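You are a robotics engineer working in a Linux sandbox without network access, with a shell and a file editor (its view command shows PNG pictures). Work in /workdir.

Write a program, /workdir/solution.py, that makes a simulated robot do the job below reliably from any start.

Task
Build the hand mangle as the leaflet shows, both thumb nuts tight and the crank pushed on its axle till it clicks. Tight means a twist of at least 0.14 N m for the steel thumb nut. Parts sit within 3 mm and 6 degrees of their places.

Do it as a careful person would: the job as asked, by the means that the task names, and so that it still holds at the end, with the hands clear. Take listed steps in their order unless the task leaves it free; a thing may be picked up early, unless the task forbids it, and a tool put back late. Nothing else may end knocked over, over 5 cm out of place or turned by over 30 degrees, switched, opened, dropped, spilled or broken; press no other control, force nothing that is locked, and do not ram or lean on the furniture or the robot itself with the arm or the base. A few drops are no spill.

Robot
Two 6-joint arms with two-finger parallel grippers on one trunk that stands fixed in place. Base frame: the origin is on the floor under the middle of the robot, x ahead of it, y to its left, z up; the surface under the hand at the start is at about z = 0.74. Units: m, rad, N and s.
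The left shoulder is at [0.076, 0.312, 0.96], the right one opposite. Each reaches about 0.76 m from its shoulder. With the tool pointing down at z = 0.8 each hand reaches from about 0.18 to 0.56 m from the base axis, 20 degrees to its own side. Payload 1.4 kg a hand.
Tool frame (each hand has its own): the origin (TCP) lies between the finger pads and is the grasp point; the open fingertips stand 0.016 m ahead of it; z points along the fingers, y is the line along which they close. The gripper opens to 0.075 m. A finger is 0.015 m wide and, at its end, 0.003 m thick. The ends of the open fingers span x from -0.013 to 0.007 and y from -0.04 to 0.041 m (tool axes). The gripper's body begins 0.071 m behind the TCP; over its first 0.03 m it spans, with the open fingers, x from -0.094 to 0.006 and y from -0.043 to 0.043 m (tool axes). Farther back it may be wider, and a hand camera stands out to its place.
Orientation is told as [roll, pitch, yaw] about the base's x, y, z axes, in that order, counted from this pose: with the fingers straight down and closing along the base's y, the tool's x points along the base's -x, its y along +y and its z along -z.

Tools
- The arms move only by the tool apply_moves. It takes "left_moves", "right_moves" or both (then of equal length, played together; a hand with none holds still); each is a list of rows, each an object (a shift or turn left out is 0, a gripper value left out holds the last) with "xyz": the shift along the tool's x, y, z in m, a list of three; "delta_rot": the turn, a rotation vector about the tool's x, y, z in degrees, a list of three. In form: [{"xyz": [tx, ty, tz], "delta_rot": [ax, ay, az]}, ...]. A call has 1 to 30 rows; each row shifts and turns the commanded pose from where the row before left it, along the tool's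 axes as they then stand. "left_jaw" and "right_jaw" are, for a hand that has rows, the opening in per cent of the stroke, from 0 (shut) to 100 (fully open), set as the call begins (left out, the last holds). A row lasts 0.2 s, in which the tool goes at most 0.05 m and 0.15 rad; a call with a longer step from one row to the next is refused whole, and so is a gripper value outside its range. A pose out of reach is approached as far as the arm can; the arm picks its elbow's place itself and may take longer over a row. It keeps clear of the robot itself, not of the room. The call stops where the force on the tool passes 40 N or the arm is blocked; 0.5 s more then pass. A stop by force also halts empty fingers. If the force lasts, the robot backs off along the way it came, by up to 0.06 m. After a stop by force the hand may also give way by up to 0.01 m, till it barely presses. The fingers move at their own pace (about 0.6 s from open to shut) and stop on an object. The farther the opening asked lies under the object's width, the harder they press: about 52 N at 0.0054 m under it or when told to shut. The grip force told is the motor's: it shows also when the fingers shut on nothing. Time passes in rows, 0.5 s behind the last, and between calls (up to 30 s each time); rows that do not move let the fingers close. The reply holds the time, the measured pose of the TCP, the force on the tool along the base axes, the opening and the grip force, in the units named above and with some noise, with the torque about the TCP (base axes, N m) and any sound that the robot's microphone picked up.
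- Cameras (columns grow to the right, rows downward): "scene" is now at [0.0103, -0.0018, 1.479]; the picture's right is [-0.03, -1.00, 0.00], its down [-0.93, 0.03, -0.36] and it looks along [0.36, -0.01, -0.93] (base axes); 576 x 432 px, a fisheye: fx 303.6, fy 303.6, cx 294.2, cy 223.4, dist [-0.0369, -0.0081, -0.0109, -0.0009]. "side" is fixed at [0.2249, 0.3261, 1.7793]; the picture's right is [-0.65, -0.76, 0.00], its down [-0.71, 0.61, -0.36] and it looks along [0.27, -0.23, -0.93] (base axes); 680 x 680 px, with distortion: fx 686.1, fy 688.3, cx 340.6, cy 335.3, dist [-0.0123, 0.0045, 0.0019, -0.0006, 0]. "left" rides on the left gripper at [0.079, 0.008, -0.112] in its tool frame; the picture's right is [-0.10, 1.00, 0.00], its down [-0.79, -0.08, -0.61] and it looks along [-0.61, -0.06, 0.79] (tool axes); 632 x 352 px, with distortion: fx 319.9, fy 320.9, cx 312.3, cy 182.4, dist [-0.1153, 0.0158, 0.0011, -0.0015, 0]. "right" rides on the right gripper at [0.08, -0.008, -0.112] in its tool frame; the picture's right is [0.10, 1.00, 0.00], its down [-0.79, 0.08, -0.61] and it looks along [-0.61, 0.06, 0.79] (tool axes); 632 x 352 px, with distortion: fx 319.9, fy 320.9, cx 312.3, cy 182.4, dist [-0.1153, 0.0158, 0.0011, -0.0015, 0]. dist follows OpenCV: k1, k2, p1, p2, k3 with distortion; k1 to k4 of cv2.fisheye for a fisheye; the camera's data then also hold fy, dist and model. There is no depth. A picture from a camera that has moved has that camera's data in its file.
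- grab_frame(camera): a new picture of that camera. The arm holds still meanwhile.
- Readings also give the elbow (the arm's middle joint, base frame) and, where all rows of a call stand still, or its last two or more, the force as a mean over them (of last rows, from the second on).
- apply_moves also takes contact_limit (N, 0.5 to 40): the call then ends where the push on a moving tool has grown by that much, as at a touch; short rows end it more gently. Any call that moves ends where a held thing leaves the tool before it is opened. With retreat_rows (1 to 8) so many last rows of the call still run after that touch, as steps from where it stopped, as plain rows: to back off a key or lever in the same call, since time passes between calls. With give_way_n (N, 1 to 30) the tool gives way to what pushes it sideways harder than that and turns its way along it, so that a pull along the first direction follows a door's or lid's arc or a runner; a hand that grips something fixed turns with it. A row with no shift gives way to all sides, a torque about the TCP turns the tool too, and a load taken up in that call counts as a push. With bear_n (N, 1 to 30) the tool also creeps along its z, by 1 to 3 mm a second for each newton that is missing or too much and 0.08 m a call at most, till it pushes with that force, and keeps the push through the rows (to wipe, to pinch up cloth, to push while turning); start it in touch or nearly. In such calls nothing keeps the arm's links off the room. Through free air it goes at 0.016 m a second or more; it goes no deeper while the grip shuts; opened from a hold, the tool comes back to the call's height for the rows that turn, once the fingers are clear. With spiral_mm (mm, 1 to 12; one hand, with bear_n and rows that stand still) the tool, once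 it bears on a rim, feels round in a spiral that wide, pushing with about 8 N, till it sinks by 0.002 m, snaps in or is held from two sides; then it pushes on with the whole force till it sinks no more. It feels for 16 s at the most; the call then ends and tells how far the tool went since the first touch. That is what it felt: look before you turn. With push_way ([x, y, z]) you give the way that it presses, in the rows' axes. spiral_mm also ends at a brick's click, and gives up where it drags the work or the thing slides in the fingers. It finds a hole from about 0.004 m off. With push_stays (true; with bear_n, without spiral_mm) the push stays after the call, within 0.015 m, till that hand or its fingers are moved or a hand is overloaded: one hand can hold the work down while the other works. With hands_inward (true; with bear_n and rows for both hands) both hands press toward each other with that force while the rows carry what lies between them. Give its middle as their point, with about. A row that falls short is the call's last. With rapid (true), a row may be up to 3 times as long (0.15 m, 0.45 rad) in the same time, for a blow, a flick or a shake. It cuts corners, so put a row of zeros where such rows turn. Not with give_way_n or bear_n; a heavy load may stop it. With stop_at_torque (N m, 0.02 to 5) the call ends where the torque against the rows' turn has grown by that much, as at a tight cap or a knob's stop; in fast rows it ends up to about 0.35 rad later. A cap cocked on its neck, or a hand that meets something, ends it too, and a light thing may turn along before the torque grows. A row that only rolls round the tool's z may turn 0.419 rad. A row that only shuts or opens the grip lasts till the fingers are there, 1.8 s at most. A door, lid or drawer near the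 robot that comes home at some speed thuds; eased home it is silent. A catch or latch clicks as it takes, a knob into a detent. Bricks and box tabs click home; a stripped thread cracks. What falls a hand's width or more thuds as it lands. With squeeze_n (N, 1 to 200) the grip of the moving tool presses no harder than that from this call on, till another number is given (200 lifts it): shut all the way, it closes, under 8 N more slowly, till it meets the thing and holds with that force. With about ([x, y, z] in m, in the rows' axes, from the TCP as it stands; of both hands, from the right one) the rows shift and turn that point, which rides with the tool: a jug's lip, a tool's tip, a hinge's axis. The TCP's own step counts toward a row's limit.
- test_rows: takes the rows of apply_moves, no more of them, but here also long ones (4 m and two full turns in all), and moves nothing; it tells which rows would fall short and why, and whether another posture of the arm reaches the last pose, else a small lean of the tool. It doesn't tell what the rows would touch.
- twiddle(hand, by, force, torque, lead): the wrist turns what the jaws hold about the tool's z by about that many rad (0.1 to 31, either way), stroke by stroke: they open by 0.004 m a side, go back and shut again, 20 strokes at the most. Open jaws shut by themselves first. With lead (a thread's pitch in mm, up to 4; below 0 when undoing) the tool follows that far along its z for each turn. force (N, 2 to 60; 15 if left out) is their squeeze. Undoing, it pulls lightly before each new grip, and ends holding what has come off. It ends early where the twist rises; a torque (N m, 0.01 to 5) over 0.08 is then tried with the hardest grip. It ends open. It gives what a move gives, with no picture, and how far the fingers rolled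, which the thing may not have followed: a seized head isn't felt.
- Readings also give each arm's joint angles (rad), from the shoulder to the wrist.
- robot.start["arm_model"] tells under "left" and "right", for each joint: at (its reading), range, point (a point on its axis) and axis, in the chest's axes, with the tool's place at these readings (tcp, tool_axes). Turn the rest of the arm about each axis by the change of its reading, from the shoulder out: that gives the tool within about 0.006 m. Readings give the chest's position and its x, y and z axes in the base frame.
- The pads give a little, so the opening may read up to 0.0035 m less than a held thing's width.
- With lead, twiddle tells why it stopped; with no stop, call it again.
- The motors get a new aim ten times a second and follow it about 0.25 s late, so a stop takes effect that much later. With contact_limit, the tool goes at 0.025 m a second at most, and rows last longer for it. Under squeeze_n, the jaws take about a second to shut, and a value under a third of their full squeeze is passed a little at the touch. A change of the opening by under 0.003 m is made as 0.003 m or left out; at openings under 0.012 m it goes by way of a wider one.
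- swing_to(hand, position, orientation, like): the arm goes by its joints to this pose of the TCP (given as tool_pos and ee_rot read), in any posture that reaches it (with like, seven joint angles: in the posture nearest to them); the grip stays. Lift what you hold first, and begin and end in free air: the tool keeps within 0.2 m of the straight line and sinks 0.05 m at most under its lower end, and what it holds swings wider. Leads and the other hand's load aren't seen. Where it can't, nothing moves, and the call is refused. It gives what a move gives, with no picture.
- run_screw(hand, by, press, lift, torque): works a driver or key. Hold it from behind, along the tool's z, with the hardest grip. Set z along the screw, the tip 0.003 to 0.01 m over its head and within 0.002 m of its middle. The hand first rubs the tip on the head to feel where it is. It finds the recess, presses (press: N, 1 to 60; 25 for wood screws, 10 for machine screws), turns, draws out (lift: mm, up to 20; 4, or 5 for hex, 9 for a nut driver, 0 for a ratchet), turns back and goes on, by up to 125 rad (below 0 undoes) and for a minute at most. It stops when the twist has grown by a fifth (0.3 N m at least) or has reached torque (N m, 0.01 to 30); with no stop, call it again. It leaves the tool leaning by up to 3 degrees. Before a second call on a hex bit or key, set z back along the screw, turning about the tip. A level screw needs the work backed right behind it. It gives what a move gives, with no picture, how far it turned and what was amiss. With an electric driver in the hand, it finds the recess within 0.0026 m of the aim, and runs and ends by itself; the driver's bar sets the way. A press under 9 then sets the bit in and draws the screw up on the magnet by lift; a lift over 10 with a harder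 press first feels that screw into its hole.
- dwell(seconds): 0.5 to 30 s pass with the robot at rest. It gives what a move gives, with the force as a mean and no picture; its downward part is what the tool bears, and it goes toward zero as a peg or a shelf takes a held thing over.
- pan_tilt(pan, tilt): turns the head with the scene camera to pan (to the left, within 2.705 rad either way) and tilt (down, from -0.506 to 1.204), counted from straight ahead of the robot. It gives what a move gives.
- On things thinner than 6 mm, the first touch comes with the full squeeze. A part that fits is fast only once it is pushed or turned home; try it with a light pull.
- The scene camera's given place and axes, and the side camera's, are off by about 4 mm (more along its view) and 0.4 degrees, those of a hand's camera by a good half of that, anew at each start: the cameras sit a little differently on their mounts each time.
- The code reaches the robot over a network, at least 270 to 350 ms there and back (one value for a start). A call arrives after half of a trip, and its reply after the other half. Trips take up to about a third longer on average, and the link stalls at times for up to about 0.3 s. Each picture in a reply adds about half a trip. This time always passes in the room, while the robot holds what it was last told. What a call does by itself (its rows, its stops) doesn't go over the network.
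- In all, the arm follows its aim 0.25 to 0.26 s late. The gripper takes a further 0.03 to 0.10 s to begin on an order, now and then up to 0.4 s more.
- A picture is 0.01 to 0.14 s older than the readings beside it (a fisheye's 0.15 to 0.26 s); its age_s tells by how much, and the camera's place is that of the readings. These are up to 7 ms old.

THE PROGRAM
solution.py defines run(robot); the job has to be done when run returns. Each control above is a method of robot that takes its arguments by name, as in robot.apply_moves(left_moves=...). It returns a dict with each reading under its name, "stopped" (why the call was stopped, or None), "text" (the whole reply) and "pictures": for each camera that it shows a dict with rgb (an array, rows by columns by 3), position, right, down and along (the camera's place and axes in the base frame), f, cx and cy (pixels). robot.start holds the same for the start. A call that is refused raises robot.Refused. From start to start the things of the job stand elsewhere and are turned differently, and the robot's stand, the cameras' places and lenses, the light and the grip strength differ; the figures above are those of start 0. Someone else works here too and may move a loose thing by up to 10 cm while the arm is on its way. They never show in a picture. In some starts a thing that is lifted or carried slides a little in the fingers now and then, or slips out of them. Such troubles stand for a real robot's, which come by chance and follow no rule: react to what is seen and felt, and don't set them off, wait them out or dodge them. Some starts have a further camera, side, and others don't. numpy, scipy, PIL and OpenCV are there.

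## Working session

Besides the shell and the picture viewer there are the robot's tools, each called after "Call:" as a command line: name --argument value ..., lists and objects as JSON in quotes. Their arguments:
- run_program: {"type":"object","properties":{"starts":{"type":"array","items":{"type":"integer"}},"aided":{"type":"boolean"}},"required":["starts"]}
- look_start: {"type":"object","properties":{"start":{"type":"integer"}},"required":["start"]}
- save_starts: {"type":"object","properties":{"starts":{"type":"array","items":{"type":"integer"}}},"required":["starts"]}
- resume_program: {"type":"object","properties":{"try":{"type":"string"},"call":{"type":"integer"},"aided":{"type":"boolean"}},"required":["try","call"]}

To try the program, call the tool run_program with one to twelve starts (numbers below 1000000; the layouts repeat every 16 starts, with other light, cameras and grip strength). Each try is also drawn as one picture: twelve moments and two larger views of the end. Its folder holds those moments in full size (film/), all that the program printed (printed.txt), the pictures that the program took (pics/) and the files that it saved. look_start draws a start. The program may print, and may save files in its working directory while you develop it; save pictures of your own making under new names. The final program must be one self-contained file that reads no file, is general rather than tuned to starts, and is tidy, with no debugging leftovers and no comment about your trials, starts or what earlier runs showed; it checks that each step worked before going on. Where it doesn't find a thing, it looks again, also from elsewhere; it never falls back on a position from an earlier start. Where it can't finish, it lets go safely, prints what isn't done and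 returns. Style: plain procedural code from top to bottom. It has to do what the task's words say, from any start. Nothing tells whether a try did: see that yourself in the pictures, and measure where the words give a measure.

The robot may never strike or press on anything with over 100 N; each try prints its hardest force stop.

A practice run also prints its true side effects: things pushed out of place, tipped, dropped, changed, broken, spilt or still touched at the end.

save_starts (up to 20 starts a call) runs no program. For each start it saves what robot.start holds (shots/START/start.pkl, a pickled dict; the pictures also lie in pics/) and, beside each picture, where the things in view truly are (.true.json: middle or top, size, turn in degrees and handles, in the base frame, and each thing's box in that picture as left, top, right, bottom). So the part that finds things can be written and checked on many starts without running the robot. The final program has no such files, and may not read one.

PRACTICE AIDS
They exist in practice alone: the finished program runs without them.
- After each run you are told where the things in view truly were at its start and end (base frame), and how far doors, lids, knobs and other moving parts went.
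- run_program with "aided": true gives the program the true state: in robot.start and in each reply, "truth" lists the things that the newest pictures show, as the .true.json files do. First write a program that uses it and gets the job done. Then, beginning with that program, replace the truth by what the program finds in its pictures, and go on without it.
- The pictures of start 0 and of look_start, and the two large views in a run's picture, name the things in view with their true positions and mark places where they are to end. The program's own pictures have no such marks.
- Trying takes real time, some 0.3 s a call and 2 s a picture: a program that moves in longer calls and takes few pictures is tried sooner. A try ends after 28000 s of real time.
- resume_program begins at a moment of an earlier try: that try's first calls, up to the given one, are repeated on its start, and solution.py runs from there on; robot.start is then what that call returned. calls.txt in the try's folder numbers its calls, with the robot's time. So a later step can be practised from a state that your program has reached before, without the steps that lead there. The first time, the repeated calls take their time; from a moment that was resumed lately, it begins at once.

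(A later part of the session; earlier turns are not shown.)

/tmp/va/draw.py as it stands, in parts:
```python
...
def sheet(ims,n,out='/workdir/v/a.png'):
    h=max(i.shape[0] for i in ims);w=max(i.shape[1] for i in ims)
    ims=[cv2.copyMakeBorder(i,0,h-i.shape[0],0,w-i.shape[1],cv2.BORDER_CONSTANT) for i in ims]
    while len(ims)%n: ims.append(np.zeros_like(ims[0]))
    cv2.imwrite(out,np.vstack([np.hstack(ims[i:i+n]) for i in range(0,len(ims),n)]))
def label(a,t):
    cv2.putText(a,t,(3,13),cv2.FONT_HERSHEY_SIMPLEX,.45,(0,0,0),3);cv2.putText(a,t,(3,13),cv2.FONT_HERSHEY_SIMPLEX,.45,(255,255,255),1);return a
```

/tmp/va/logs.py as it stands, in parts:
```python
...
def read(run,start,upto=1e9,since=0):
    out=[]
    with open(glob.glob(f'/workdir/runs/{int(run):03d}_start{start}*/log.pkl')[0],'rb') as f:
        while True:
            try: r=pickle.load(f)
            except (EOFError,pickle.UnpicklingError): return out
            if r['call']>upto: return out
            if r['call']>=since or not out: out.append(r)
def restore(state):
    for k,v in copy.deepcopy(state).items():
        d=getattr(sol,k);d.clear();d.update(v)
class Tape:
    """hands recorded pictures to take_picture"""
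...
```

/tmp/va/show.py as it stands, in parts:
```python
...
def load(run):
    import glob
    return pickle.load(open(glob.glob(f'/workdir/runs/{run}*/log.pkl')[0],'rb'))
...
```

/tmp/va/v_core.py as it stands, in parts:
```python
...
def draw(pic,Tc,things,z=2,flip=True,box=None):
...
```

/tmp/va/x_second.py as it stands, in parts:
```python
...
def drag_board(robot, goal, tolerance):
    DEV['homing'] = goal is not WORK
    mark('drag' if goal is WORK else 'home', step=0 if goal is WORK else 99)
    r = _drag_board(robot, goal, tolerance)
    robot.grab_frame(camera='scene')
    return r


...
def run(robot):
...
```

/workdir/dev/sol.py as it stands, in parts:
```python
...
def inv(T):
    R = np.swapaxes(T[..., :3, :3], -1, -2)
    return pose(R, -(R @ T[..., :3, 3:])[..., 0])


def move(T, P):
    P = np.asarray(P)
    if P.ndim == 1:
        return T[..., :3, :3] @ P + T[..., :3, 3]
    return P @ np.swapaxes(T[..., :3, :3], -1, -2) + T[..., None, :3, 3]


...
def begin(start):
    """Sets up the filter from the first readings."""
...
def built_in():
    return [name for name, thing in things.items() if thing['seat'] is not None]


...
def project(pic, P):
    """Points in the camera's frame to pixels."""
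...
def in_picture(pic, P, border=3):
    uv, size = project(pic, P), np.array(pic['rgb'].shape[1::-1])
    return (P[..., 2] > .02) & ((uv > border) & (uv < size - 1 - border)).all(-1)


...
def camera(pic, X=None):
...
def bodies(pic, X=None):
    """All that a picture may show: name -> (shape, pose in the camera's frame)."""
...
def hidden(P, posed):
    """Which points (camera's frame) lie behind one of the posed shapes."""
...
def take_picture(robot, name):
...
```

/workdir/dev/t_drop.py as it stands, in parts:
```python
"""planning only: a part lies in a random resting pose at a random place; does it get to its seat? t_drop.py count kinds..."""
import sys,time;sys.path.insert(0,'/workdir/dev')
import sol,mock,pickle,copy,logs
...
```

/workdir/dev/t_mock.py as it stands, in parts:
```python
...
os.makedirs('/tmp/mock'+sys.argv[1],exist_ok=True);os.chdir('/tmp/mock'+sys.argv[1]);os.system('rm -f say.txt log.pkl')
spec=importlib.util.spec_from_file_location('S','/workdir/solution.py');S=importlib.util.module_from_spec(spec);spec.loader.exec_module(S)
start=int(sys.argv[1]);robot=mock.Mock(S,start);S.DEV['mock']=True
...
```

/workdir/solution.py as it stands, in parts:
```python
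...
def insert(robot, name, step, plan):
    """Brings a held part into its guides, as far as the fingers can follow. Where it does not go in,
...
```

View /workdir/runs/021_start74/film.png

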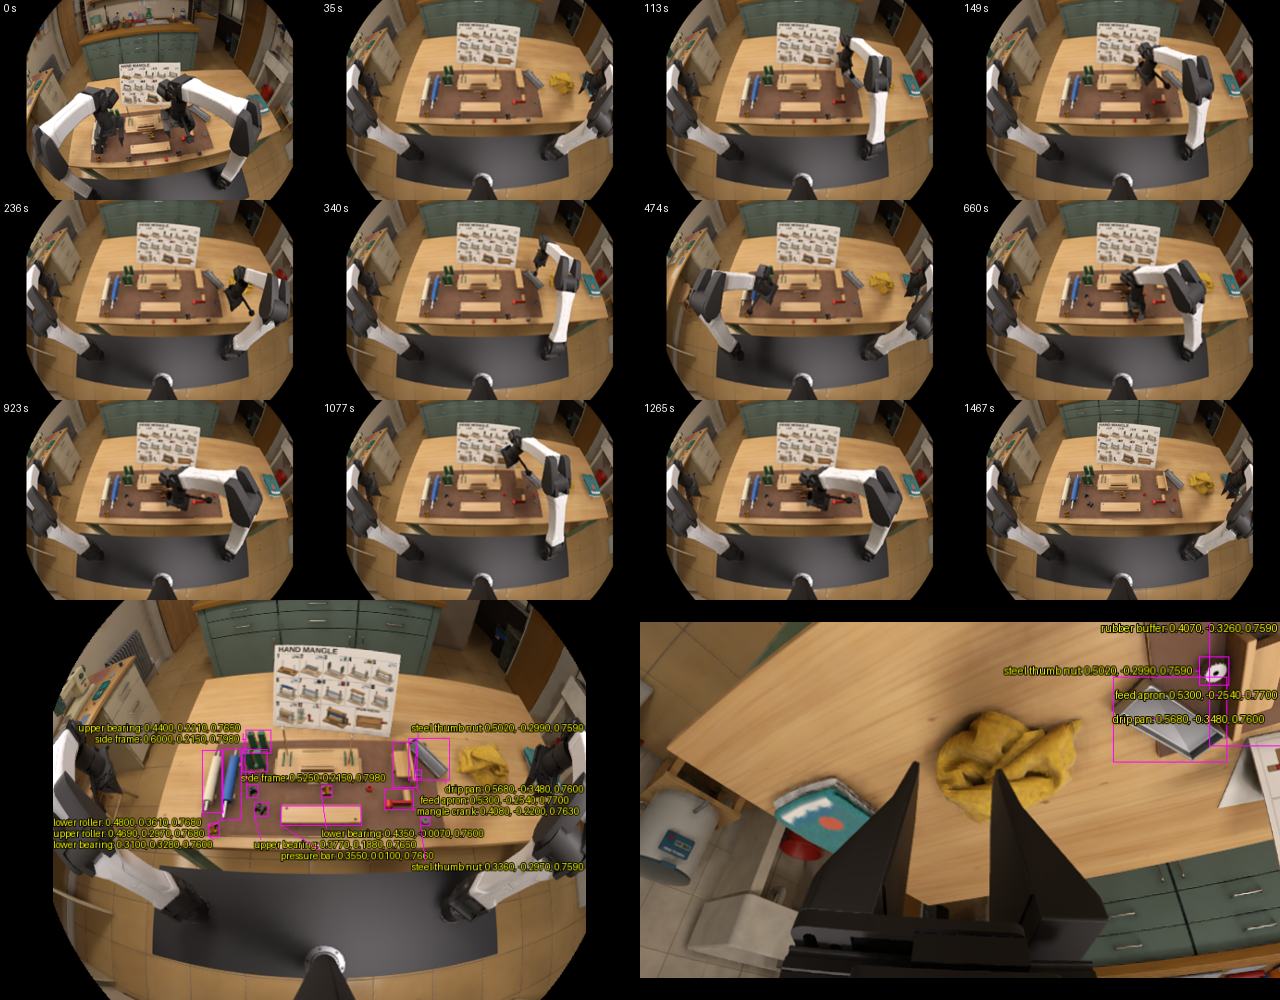

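```bash
cd /workdir; diff -r src /tmp/src_021 && echo "src unchanged since run 021"; ./mk; head -n $(wc -l < solution.py) runs/021_start83/solution.py | cmp - solution.py && echo "tidy file = tried file minus the appended logging"
cat > /tmp/replay.py <<'E'
import sys,pickle,importlib.util,time
sys.path.insert(0,'/workdir/dev')
spec=importlib.util.spec_from_file_location('tidy','/workdir/solution.py');m=importlib.util.module_from_spec(spec);spec.loader.exec_module(m)
f=open(f'/workdir/runs/021_start{sys.argv[1]}/log.pkl','rb')
class R:
    class Refused(Exception): pass
    start=pickle.load(f)['reply'];n=0
    def __getattr__(s,name):
        def call(**k):
            r=pickle.load(f);R.n+=1
            want=dict(camera=r['camera']) if r['kind']=='picture' else {**r['options'],**r['rows']}
            if name!=r.get('name','grab_frame') or repr(sorted(want.items()))!=repr(sorted(k.items())):
                print('DIFFERS at',R.n,name,r.get('name'),str(k)[:300],str(want)[:300],flush=True);raise SystemExit
            if R.n%100==0: print('same up to',R.n,flush=True)
            return r['reply']
        return call
m.run(R());print('identical calls',R.n,'cpu',round(time.process_time()))
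E
for s in 83 77; do (cd /tmp; timeout 800 python3 /tmp/replay.py $s > /tmp/rp$s.txt 2>&1 &); done
python3 - <<'E'
from PIL import Image,ImageDraw
S=[72,73,75,76,77,78,79,80,81,82,83]
W=Image.new('RGB',(4*420,3*300))
for i,s in enumerate(S):
    im=Image.open(f'/workdir/runs/021_start{s}/film.png').convert('RGB')
    import glob
    fs=sorted(glob.glob(f'/workdir/runs/021_start{s}/film/*'))
    p=sorted(glob.glob(f'/workdir/runs/021_start{s}/pics/*_right.png'),key=lambda q:int(q.split('/')[-1].split('_')[0]))
    c=Image.open(p[-2]).convert('RGB').resize((420,234));W.paste(c,(i%4*420,i//4*300+20));ImageDraw.Draw(W).text((i%4*420+4,i//4*300+4),f'{s} {p[-2].split("/")[-1]}')
W.save('/workdir/v/ends.png');print([f.split('/')[-1] for f in fs])
E
for s in 72 73 75 76 77 78 79 80 81 82 83; do echo -n "$s: "; grep -B1 "TIGHTEN" runs/021_start$s/say.txt | grep stroke | sed -E 's/ +/ /g' | cut -d' ' -f3-10 | tr '\n' ';'; echo -n " drops: "; grep "Stopped in.*left the tool" runs/021_start$s/say.txt | wc -l; done; cat dev/x_second.py | cut -c1-170
```

```text
src unchanged since run 021
2884 solution.py
tidy file = tried file minus the appended logging
['00_0s.png', '01_46s.png', '02_132s.png', '03_225s.png', '04_347s.png', '05_539s.png', '06_827s.png', '07_1019s.png', '08_1259s.png', '09_1550s.png', '10_1915s.png', '11_2236s.png']
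72: stroke 1 True tq [-4. 0. 32.] F;stroke 1 True tq [-3. -1. 35.] F; drops: 2
73: stroke 1 True tq [8. 5. 8.] F;stroke 1 True tq [ 2. 7. 13.]; drops: 1
75: stroke 1 True tq [1. 2. 8.] F;stroke 1 True tq [-2. 5. -3.] F; drops: 1
76: stroke 1 True tq [0. 1. 1.] F;stroke 1 True tq [5. 5. 0.] F; drops: 0
77: stroke 1 True tq [ 2. -4. 8.]; drops: 0
78: stroke 1 True tq [-1. -5. 32.] F;stroke 1 True tq [-4. -2. 9.] F; drops: 0
79: stroke 1 True tq [0. 6. 7.] F;stroke 1 True tq [2. 3. 1.] F; drops: 0
80: stroke 1 True tq [2. 5. 5.] F;stroke 1 True tq [3. 9. 8.] F; drops: 0
81: stroke 1 True tq [6. 6. 3.] F;stroke 1 True tq [ 1. 6. 10.]; drops: 1
82: stroke 1 True tq [2. 4. 4.] F;stroke 1 True tq [ 8. -2. 39.]; drops: 0
83: stroke 1 True tq [ 5. -3. 7.];stroke 1 True tq [-2. 5. 6.] F; drops: 0


_drag_board, _run, _next_job, _persist = drag_board, run, next_job, persist


def drag_board(robot, goal, tolerance):
    DEV['homing'] = goal is not WORK
    mark('drag' if goal is WORK else 'home', step=0 if goal is WORK else 99)
    r = _drag_board(robot, goal, tolerance)
    robot.grab_frame(camera='scene')
    return r


def next_job():
    job = _next_job()
    mark('step', step=job and (job[2:] or ('press',))[0])
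    return job


def persist(robot, attempts, action, *arguments):
    def told(*a):
        try:
            return action(*a)
        except (LookupError, ValueError):
            say('TROUBLE', traceback.format_exc()[-700:])
            raise
        except robot.Refused as e:
            say('REFUSED', str(e)[:300])
            raise
    return _persist(robot, attempts, told, *arguments)


_prepare = prepare


def prepare(robot):
    if RESUME:
        R = resume()
        return None if R['what'] != 'drag' or persist(robot, 3, drag_board, WORK, .006) else 'drag'
    return _prepare(robot)


def run(robot):
    try:
        _run(Spy(robot))
        mark('end')
    except TimeUp:
        print('time up', len(built_in()))
    except Exception:
        say(traceback.format_exc())
        print('crash', traceback.format_exc()[-200:])
        if DEV.get('mock'):
            raise
```

View /workdir/runs/021_start78/film.png

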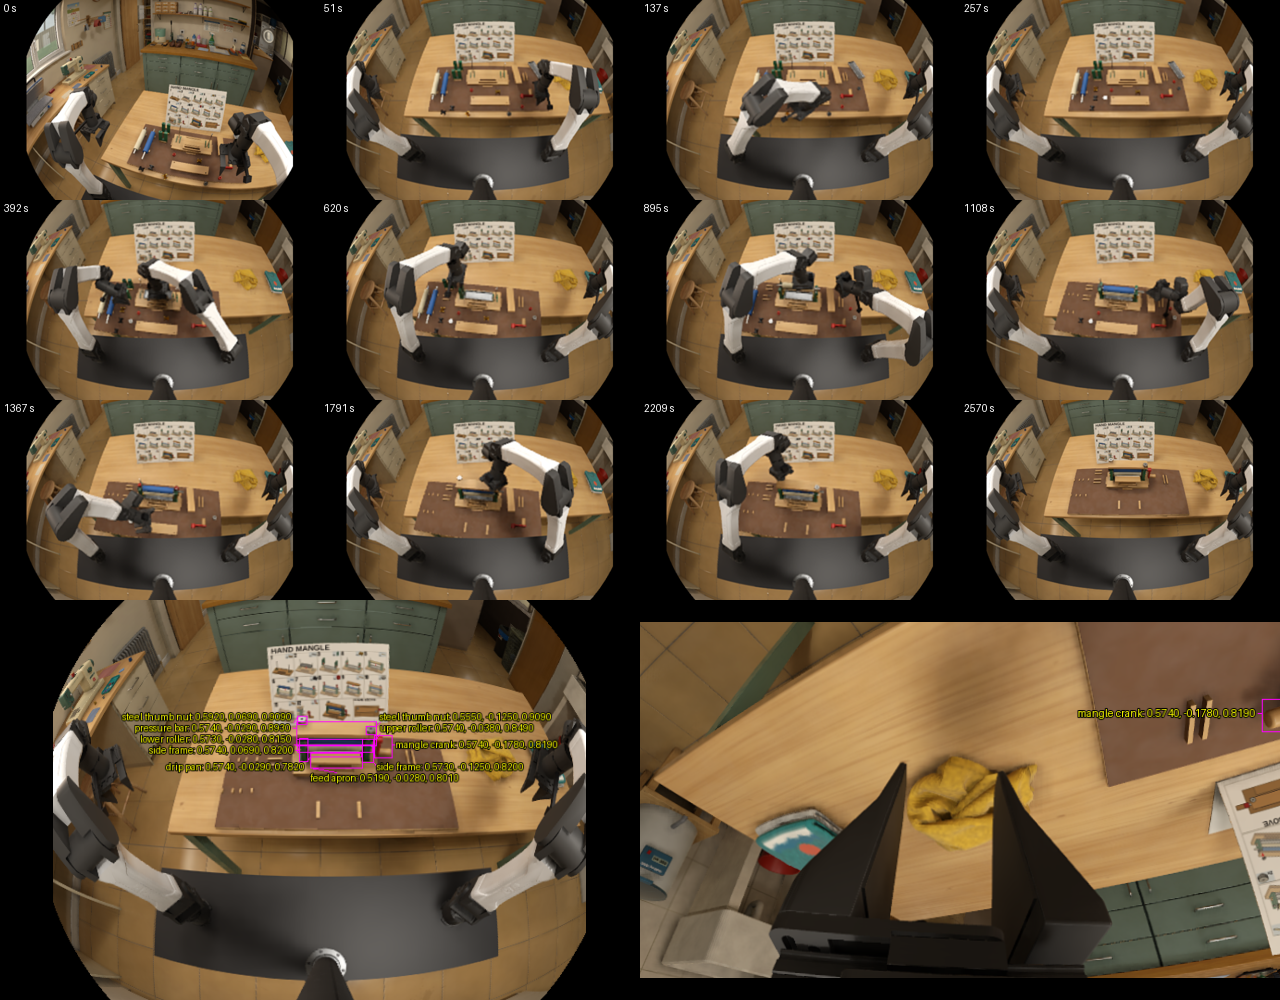

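```bash
cd /workdir; cat /tmp/rp83.txt /tmp/rp77.txt | cut -c1-400; pkill -f /tmp/replay.py; grep -n "def mark" -A12 dev/harness.py | cut -c1-170; grep -n "robot\.[a-z_]*(" dev/harness.py | cut -c1-150
sed -i "s/            r=pickle.load(f);R.n+=1/            r=pickle.load(f);R.n+=1\n            if r.get('camera')=='scene' and k.get('camera')!='scene': r=pickle.load(f);R.n+=1;print('skipped logging picture',R.n-1)/" /tmp/replay.py
for s in 83 77; do (cd /tmp; timeout 700 python3 /tmp/replay.py $s > /tmp/rp$s.txt 2>&1 &); done
grep -n -i -E "open\(|pickle|truth|trial|debug|TODO|start [0-9]|run 0|print\(" solution.py; python3 -m pyflakes solution.py 2>&1 | head
for s in 72 73 75 76 77 78 79 80 81 82 83; do echo -n "$s: "; grep -v -E "MARK|retrace|vantage" runs/021_start$s/say.txt | grep -B3 "TIGHTEN" | grep -E "STOPPED|stroke" | sed -E 's/ +/ /g; s/\[ /[/; s/.*STOPPED.*torque grew.*/torque-stop/; s/.*stroke ([01] [A-Za-z]+ tq \[[^]]*\]).*/\1/' | tr '\n' ';'; echo; done; grep -h "Stopped in.*left the tool" runs/021_start*/say.txt | wc -l; grep -l thud runs/021_start*/say.txt
```

```text
146:def mark(what, **data):
147-    import resource
148-    say('MARK', what, data.get('step', ''), 'real %.0f cpu %.0f MB %.0f' % (_time.time() - DEV['began'], _time.process_time(), resource.getrusage(0).ru_maxrss / 1024)
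149-    record('mark', state=_state(), what=what, dev={k: DEV[k] for k in ('board', 'bar_moved') if k in DEV}, **data)
150-
151-
152-def resume():
153-    for k, v in RESUME['state'].items():
154-        globals()[k].clear()
155-        globals()[k].update(v)
156-    DEV.update(RESUME['dev'], calls=RESUME['call'])
157-    return RESUME
772:    trials = rng.normal(size=(count, 6)) @ np.linalg.cholesky(doubt).T * 1.2
776:                                for batch in np.array_split(inv(twist(trials)), len(trials) // 300 + 1)])
777:        score -= .002 * (trials @ firmness * trials).sum(1)
778:        best = trials[peaks(score, trials @ np.linalg.cholesky(J.T @ J / len(J) + 1e-3 * firmness), width / 5, 25)]
780:        trials = np.vstack([best, np.repeat(best, 40, 0) + rng.normal(size=(40 * len(best), 6)) @ step.T])
1175:    trials = about(move(T, shape_of(name)['mid']), twist(rng.normal(size=(5000, 6)) * sigma)) @ T
1176:    freedom = np.tile(sigma / np.repeat([sigma[:3].max(), sigma[3:].max()], 3), (len(trials), 1))
1177:    fits = [judged(scenes, guess, sigma / 3) for scene in scenes for guess in bred(scene, trials, freedom, rng, False)[0][:4]]
2882:        print('The work board is not back in its place.')
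2884:    print(f'Not done: {failed}.' if failed else 'The mangle is built.')
python3.13: No module named pyflakes
72: 0 False tq [0. -2. 26.];0 False tq [-5. -4. 20.];1 True tq [-4. 0. 32.];torque-stop;0 True tq [1. 0. -6.];1 True tq [-3. -1. 35.];
73: 0 False tq [-1. -3. 13.];torque-stop;1 True tq [8. 5. 8.];0 False tq [0. -1. 9.];torque-stop;1 True tq [2. 7. 13.];
75: 0 False tq [1. 0. 20.];torque-stop;1 True tq [1. 2. 8.];0 False tq [-3. -1. 9.];torque-stop;1 True tq [-2. 5. -3.];
76: 0 False tq [-3. 0. 22.];torque-stop;1 True tq [0. 1. 1.];0 False tq [-1. -4. 12.];torque-stop;1 True tq [5. 5. 0.];
77: torque-stop;0 True tq [4. -1. -11.];1 True tq [3. -8. 52.];0 False tq [-4. -4. 15.];torque-stop;1 True tq [2. -4. 8.];
78: [750 1847s] STOPPED apply_moves stopped in row 27 (right hand): the held thing left the tool; the commanded pose is now the measured one;0 True tq [-1. 0. -2.];1 True tq [-1. -5. 32.];0 False tq [2. 0. 10.];torque-stop;1 True tq [-4. -2. 9.];
79: 0 False tq [1. -4. 11.];torque-stop;1 True tq [0. 6. 7.];0 True tq [-2. 0. -6.];torque-stop;1 True tq [2. 3. 1.];
80: 0 True tq [4. 1. -1.];torque-stop;1 True tq [2. 5. 5.];0 False tq [5. -3. 16.];torque-stop;1 True tq [3. 9. 8.];
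81: 0 True tq [-4. -1. -2.];torque-stop;1 True tq [6. 6. 3.];0 False tq [-3. 0. 16.];torque-stop;1 True tq [1. 6. 10.];
82: 0 False tq [-4. -5. 23.];torque-stop;1 True tq [2. 4. 4.];torque-stop;0 True tq [3. 3. -5.];1 True tq [8. -2. 39.];
83: 0 False tq [-3. -2. 23.];torque-stop;1 True tq [5. -3. 7.];0 False tq [-1. 0. 13.];torque-stop;1 True tq [-2. 5. 6.];
6
```

View /workdir/v/ends.png

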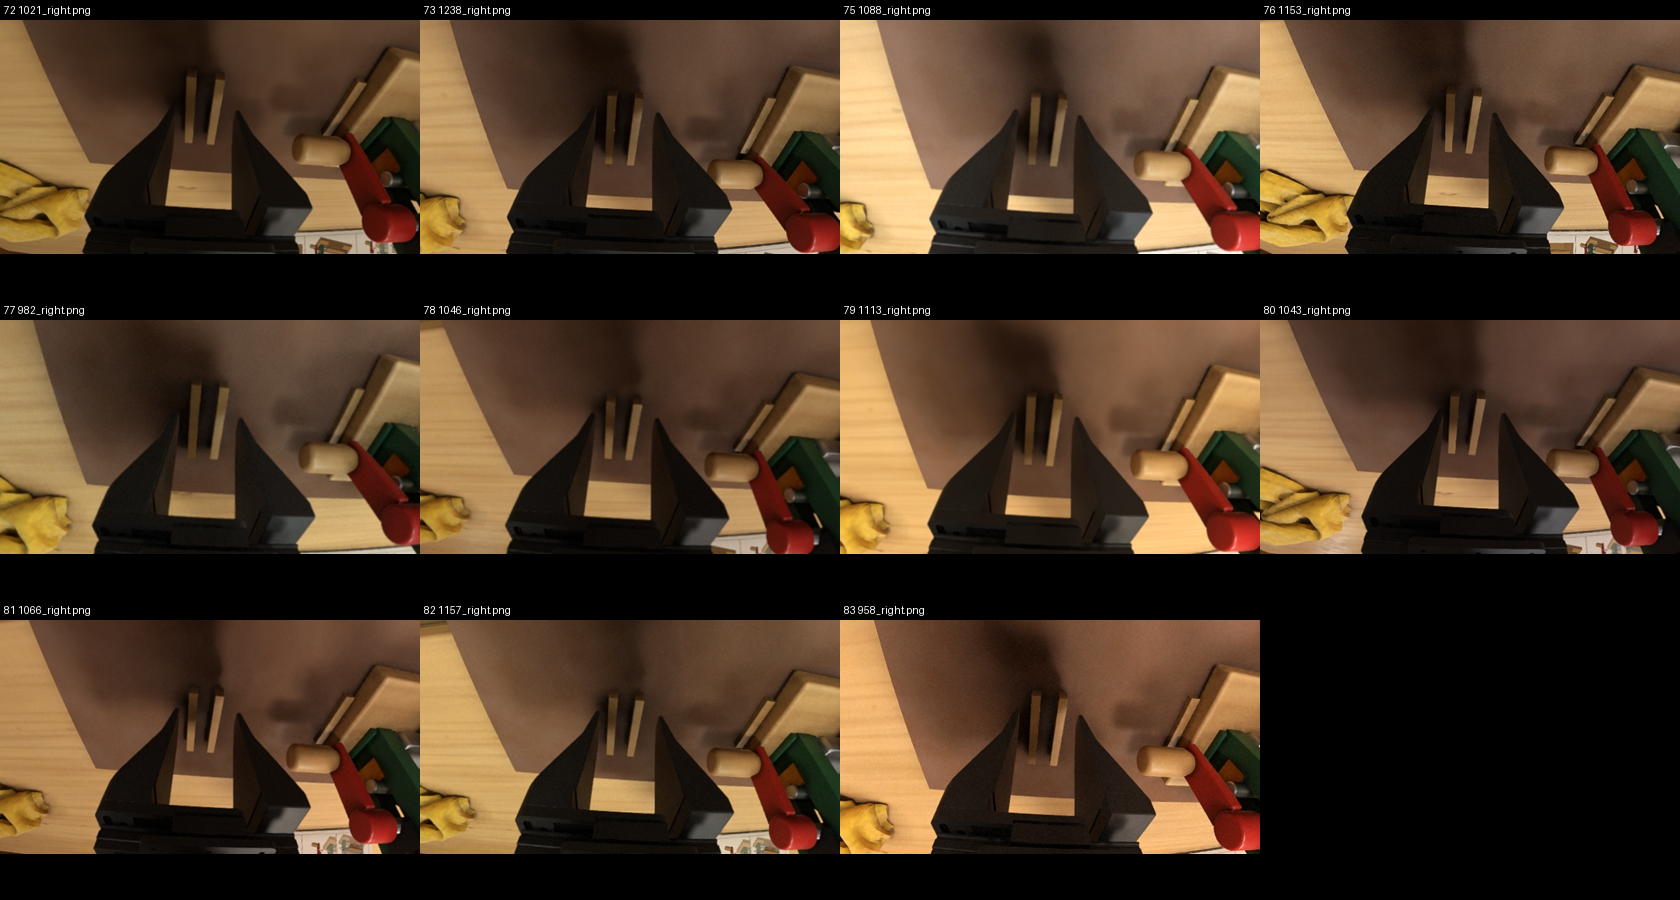

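```bash
cd /workdir; pkill -f /tmp/replay.py; sed -i "s/^class R:/def nxt():\n    while (r:=pickle.load(f))['kind']=='mark': pass\n    return r\nclass R:/; s/ r=pickle.load(f);R.n+=1/ r=nxt();R.n+=1/g" /tmp/replay.py
for s in 83 77; do (cd /tmp; timeout 700 python3 /tmp/replay.py $s > /tmp/rp$s.txt 2>&1 &); done
cat > /tmp/hid.py <<'E'
import sys;sys.path.insert(0,'/workdir/dev')
import logs,sol,draw,cv2
from sol import *
ims=[]
for s,a,b in ((72,560,990),(79,600,1075),(80,560,1010),(83,540,920)):
    L=logs.read(21,s,b,a);begin(L[0]['reply']);best={}
    for r in L[1:]:
        if r['kind']=='picture' and r['camera']!='scene':
            logs.restore(r['state'])
            if 'bar' not in built_in(): continue
            pic=take_picture(logs.Tape(r),r['camera']);posed=bodies(pic)
            for side in (1,-1):
                C=move(inv(camera(pic)),np.array([[-.0135,side*.097,.124],[0,side*.11,.124]]))
                other=[v for k,v in posed.items() if not str(k).startswith(('buffer','upper_bearing'))]
                if (in_picture(pic,C,30)&~hidden(C,other)).any() and C[0,2]<.36:
                    u,v=project(pic,C[0]).astype(int);h=int(14/C[0,2])
                    im=np.pad(pic['rgb'][...,::-1],((h,h),(h,h),(0,0)))[max(v,0):max(v,0)+2*h,max(u,0):max(u,0)+2*h]
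                    best[side]=draw.label(cv2.resize(im,(300,300),interpolation=cv2.INTER_CUBIC),f"{s} call {r['call']} {'left' if side>0 else 'right'}")
    ims+=[best.get(k,np.zeros((300,300,3),np.uint8)) for k in (1,-1)];del L
draw.sheet(ims,4)
E
timeout 200 python3 /tmp/hid.py; cat /tmp/rp83.txt /tmp/rp77.txt | cut -c1-500
```

```text
(no output)
```

View /workdir/v/a.png

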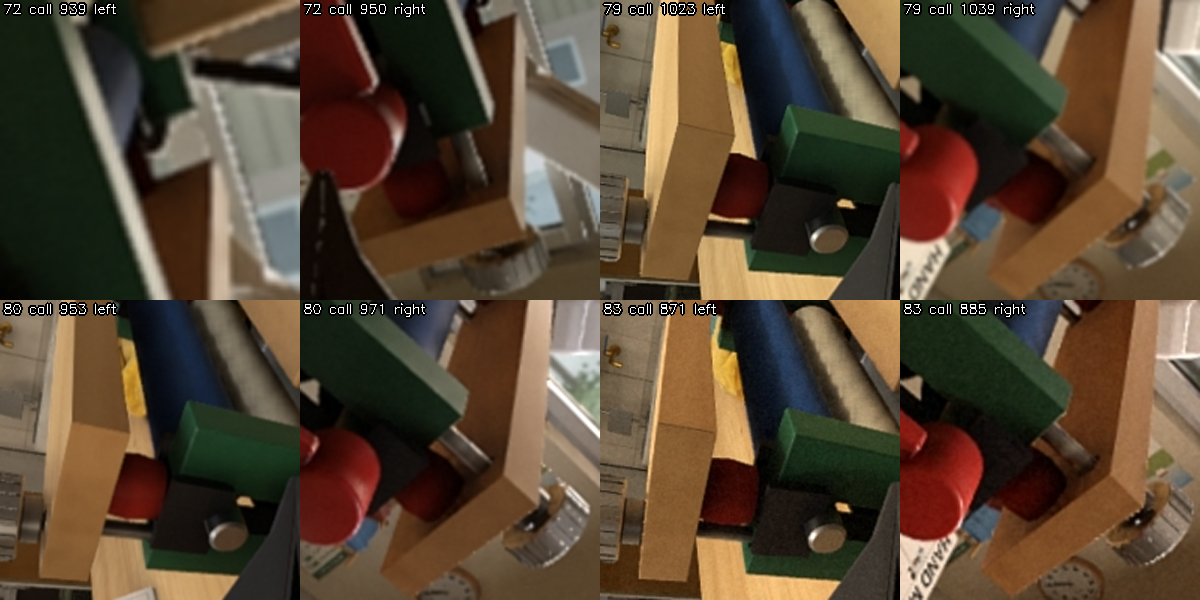

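```bash
for i in $(seq 100); do pgrep -f "python3 /tmp/replay.py" >/dev/null || break; sleep 5; done; tail -n 20 /tmp/rp83.txt /tmp/rp77.txt | cut -c1-600; cd /workdir; cat src/*.py | cmp - solution.py && echo "solution.py is the tidy build"
```

```text
==> /tmp/rp83.txt <==
same up to 100
skipped logging picture 111
same up to 200
same up to 300
same up to 400
same up to 500
same up to 600
same up to 700
same up to 800
same up to 900
skipped logging picture 917
The mangle is built.
identical calls 919 cpu 186

==> /tmp/rp77.txt <==
same up to 100
skipped logging picture 118
same up to 200
same up to 300
same up to 400
same up to 500
same up to 600
same up to 700
same up to 800
same up to 900
skipped logging picture 942
The mangle is built.
identical calls 944 cpu 195
solution.py is the tidy build
```

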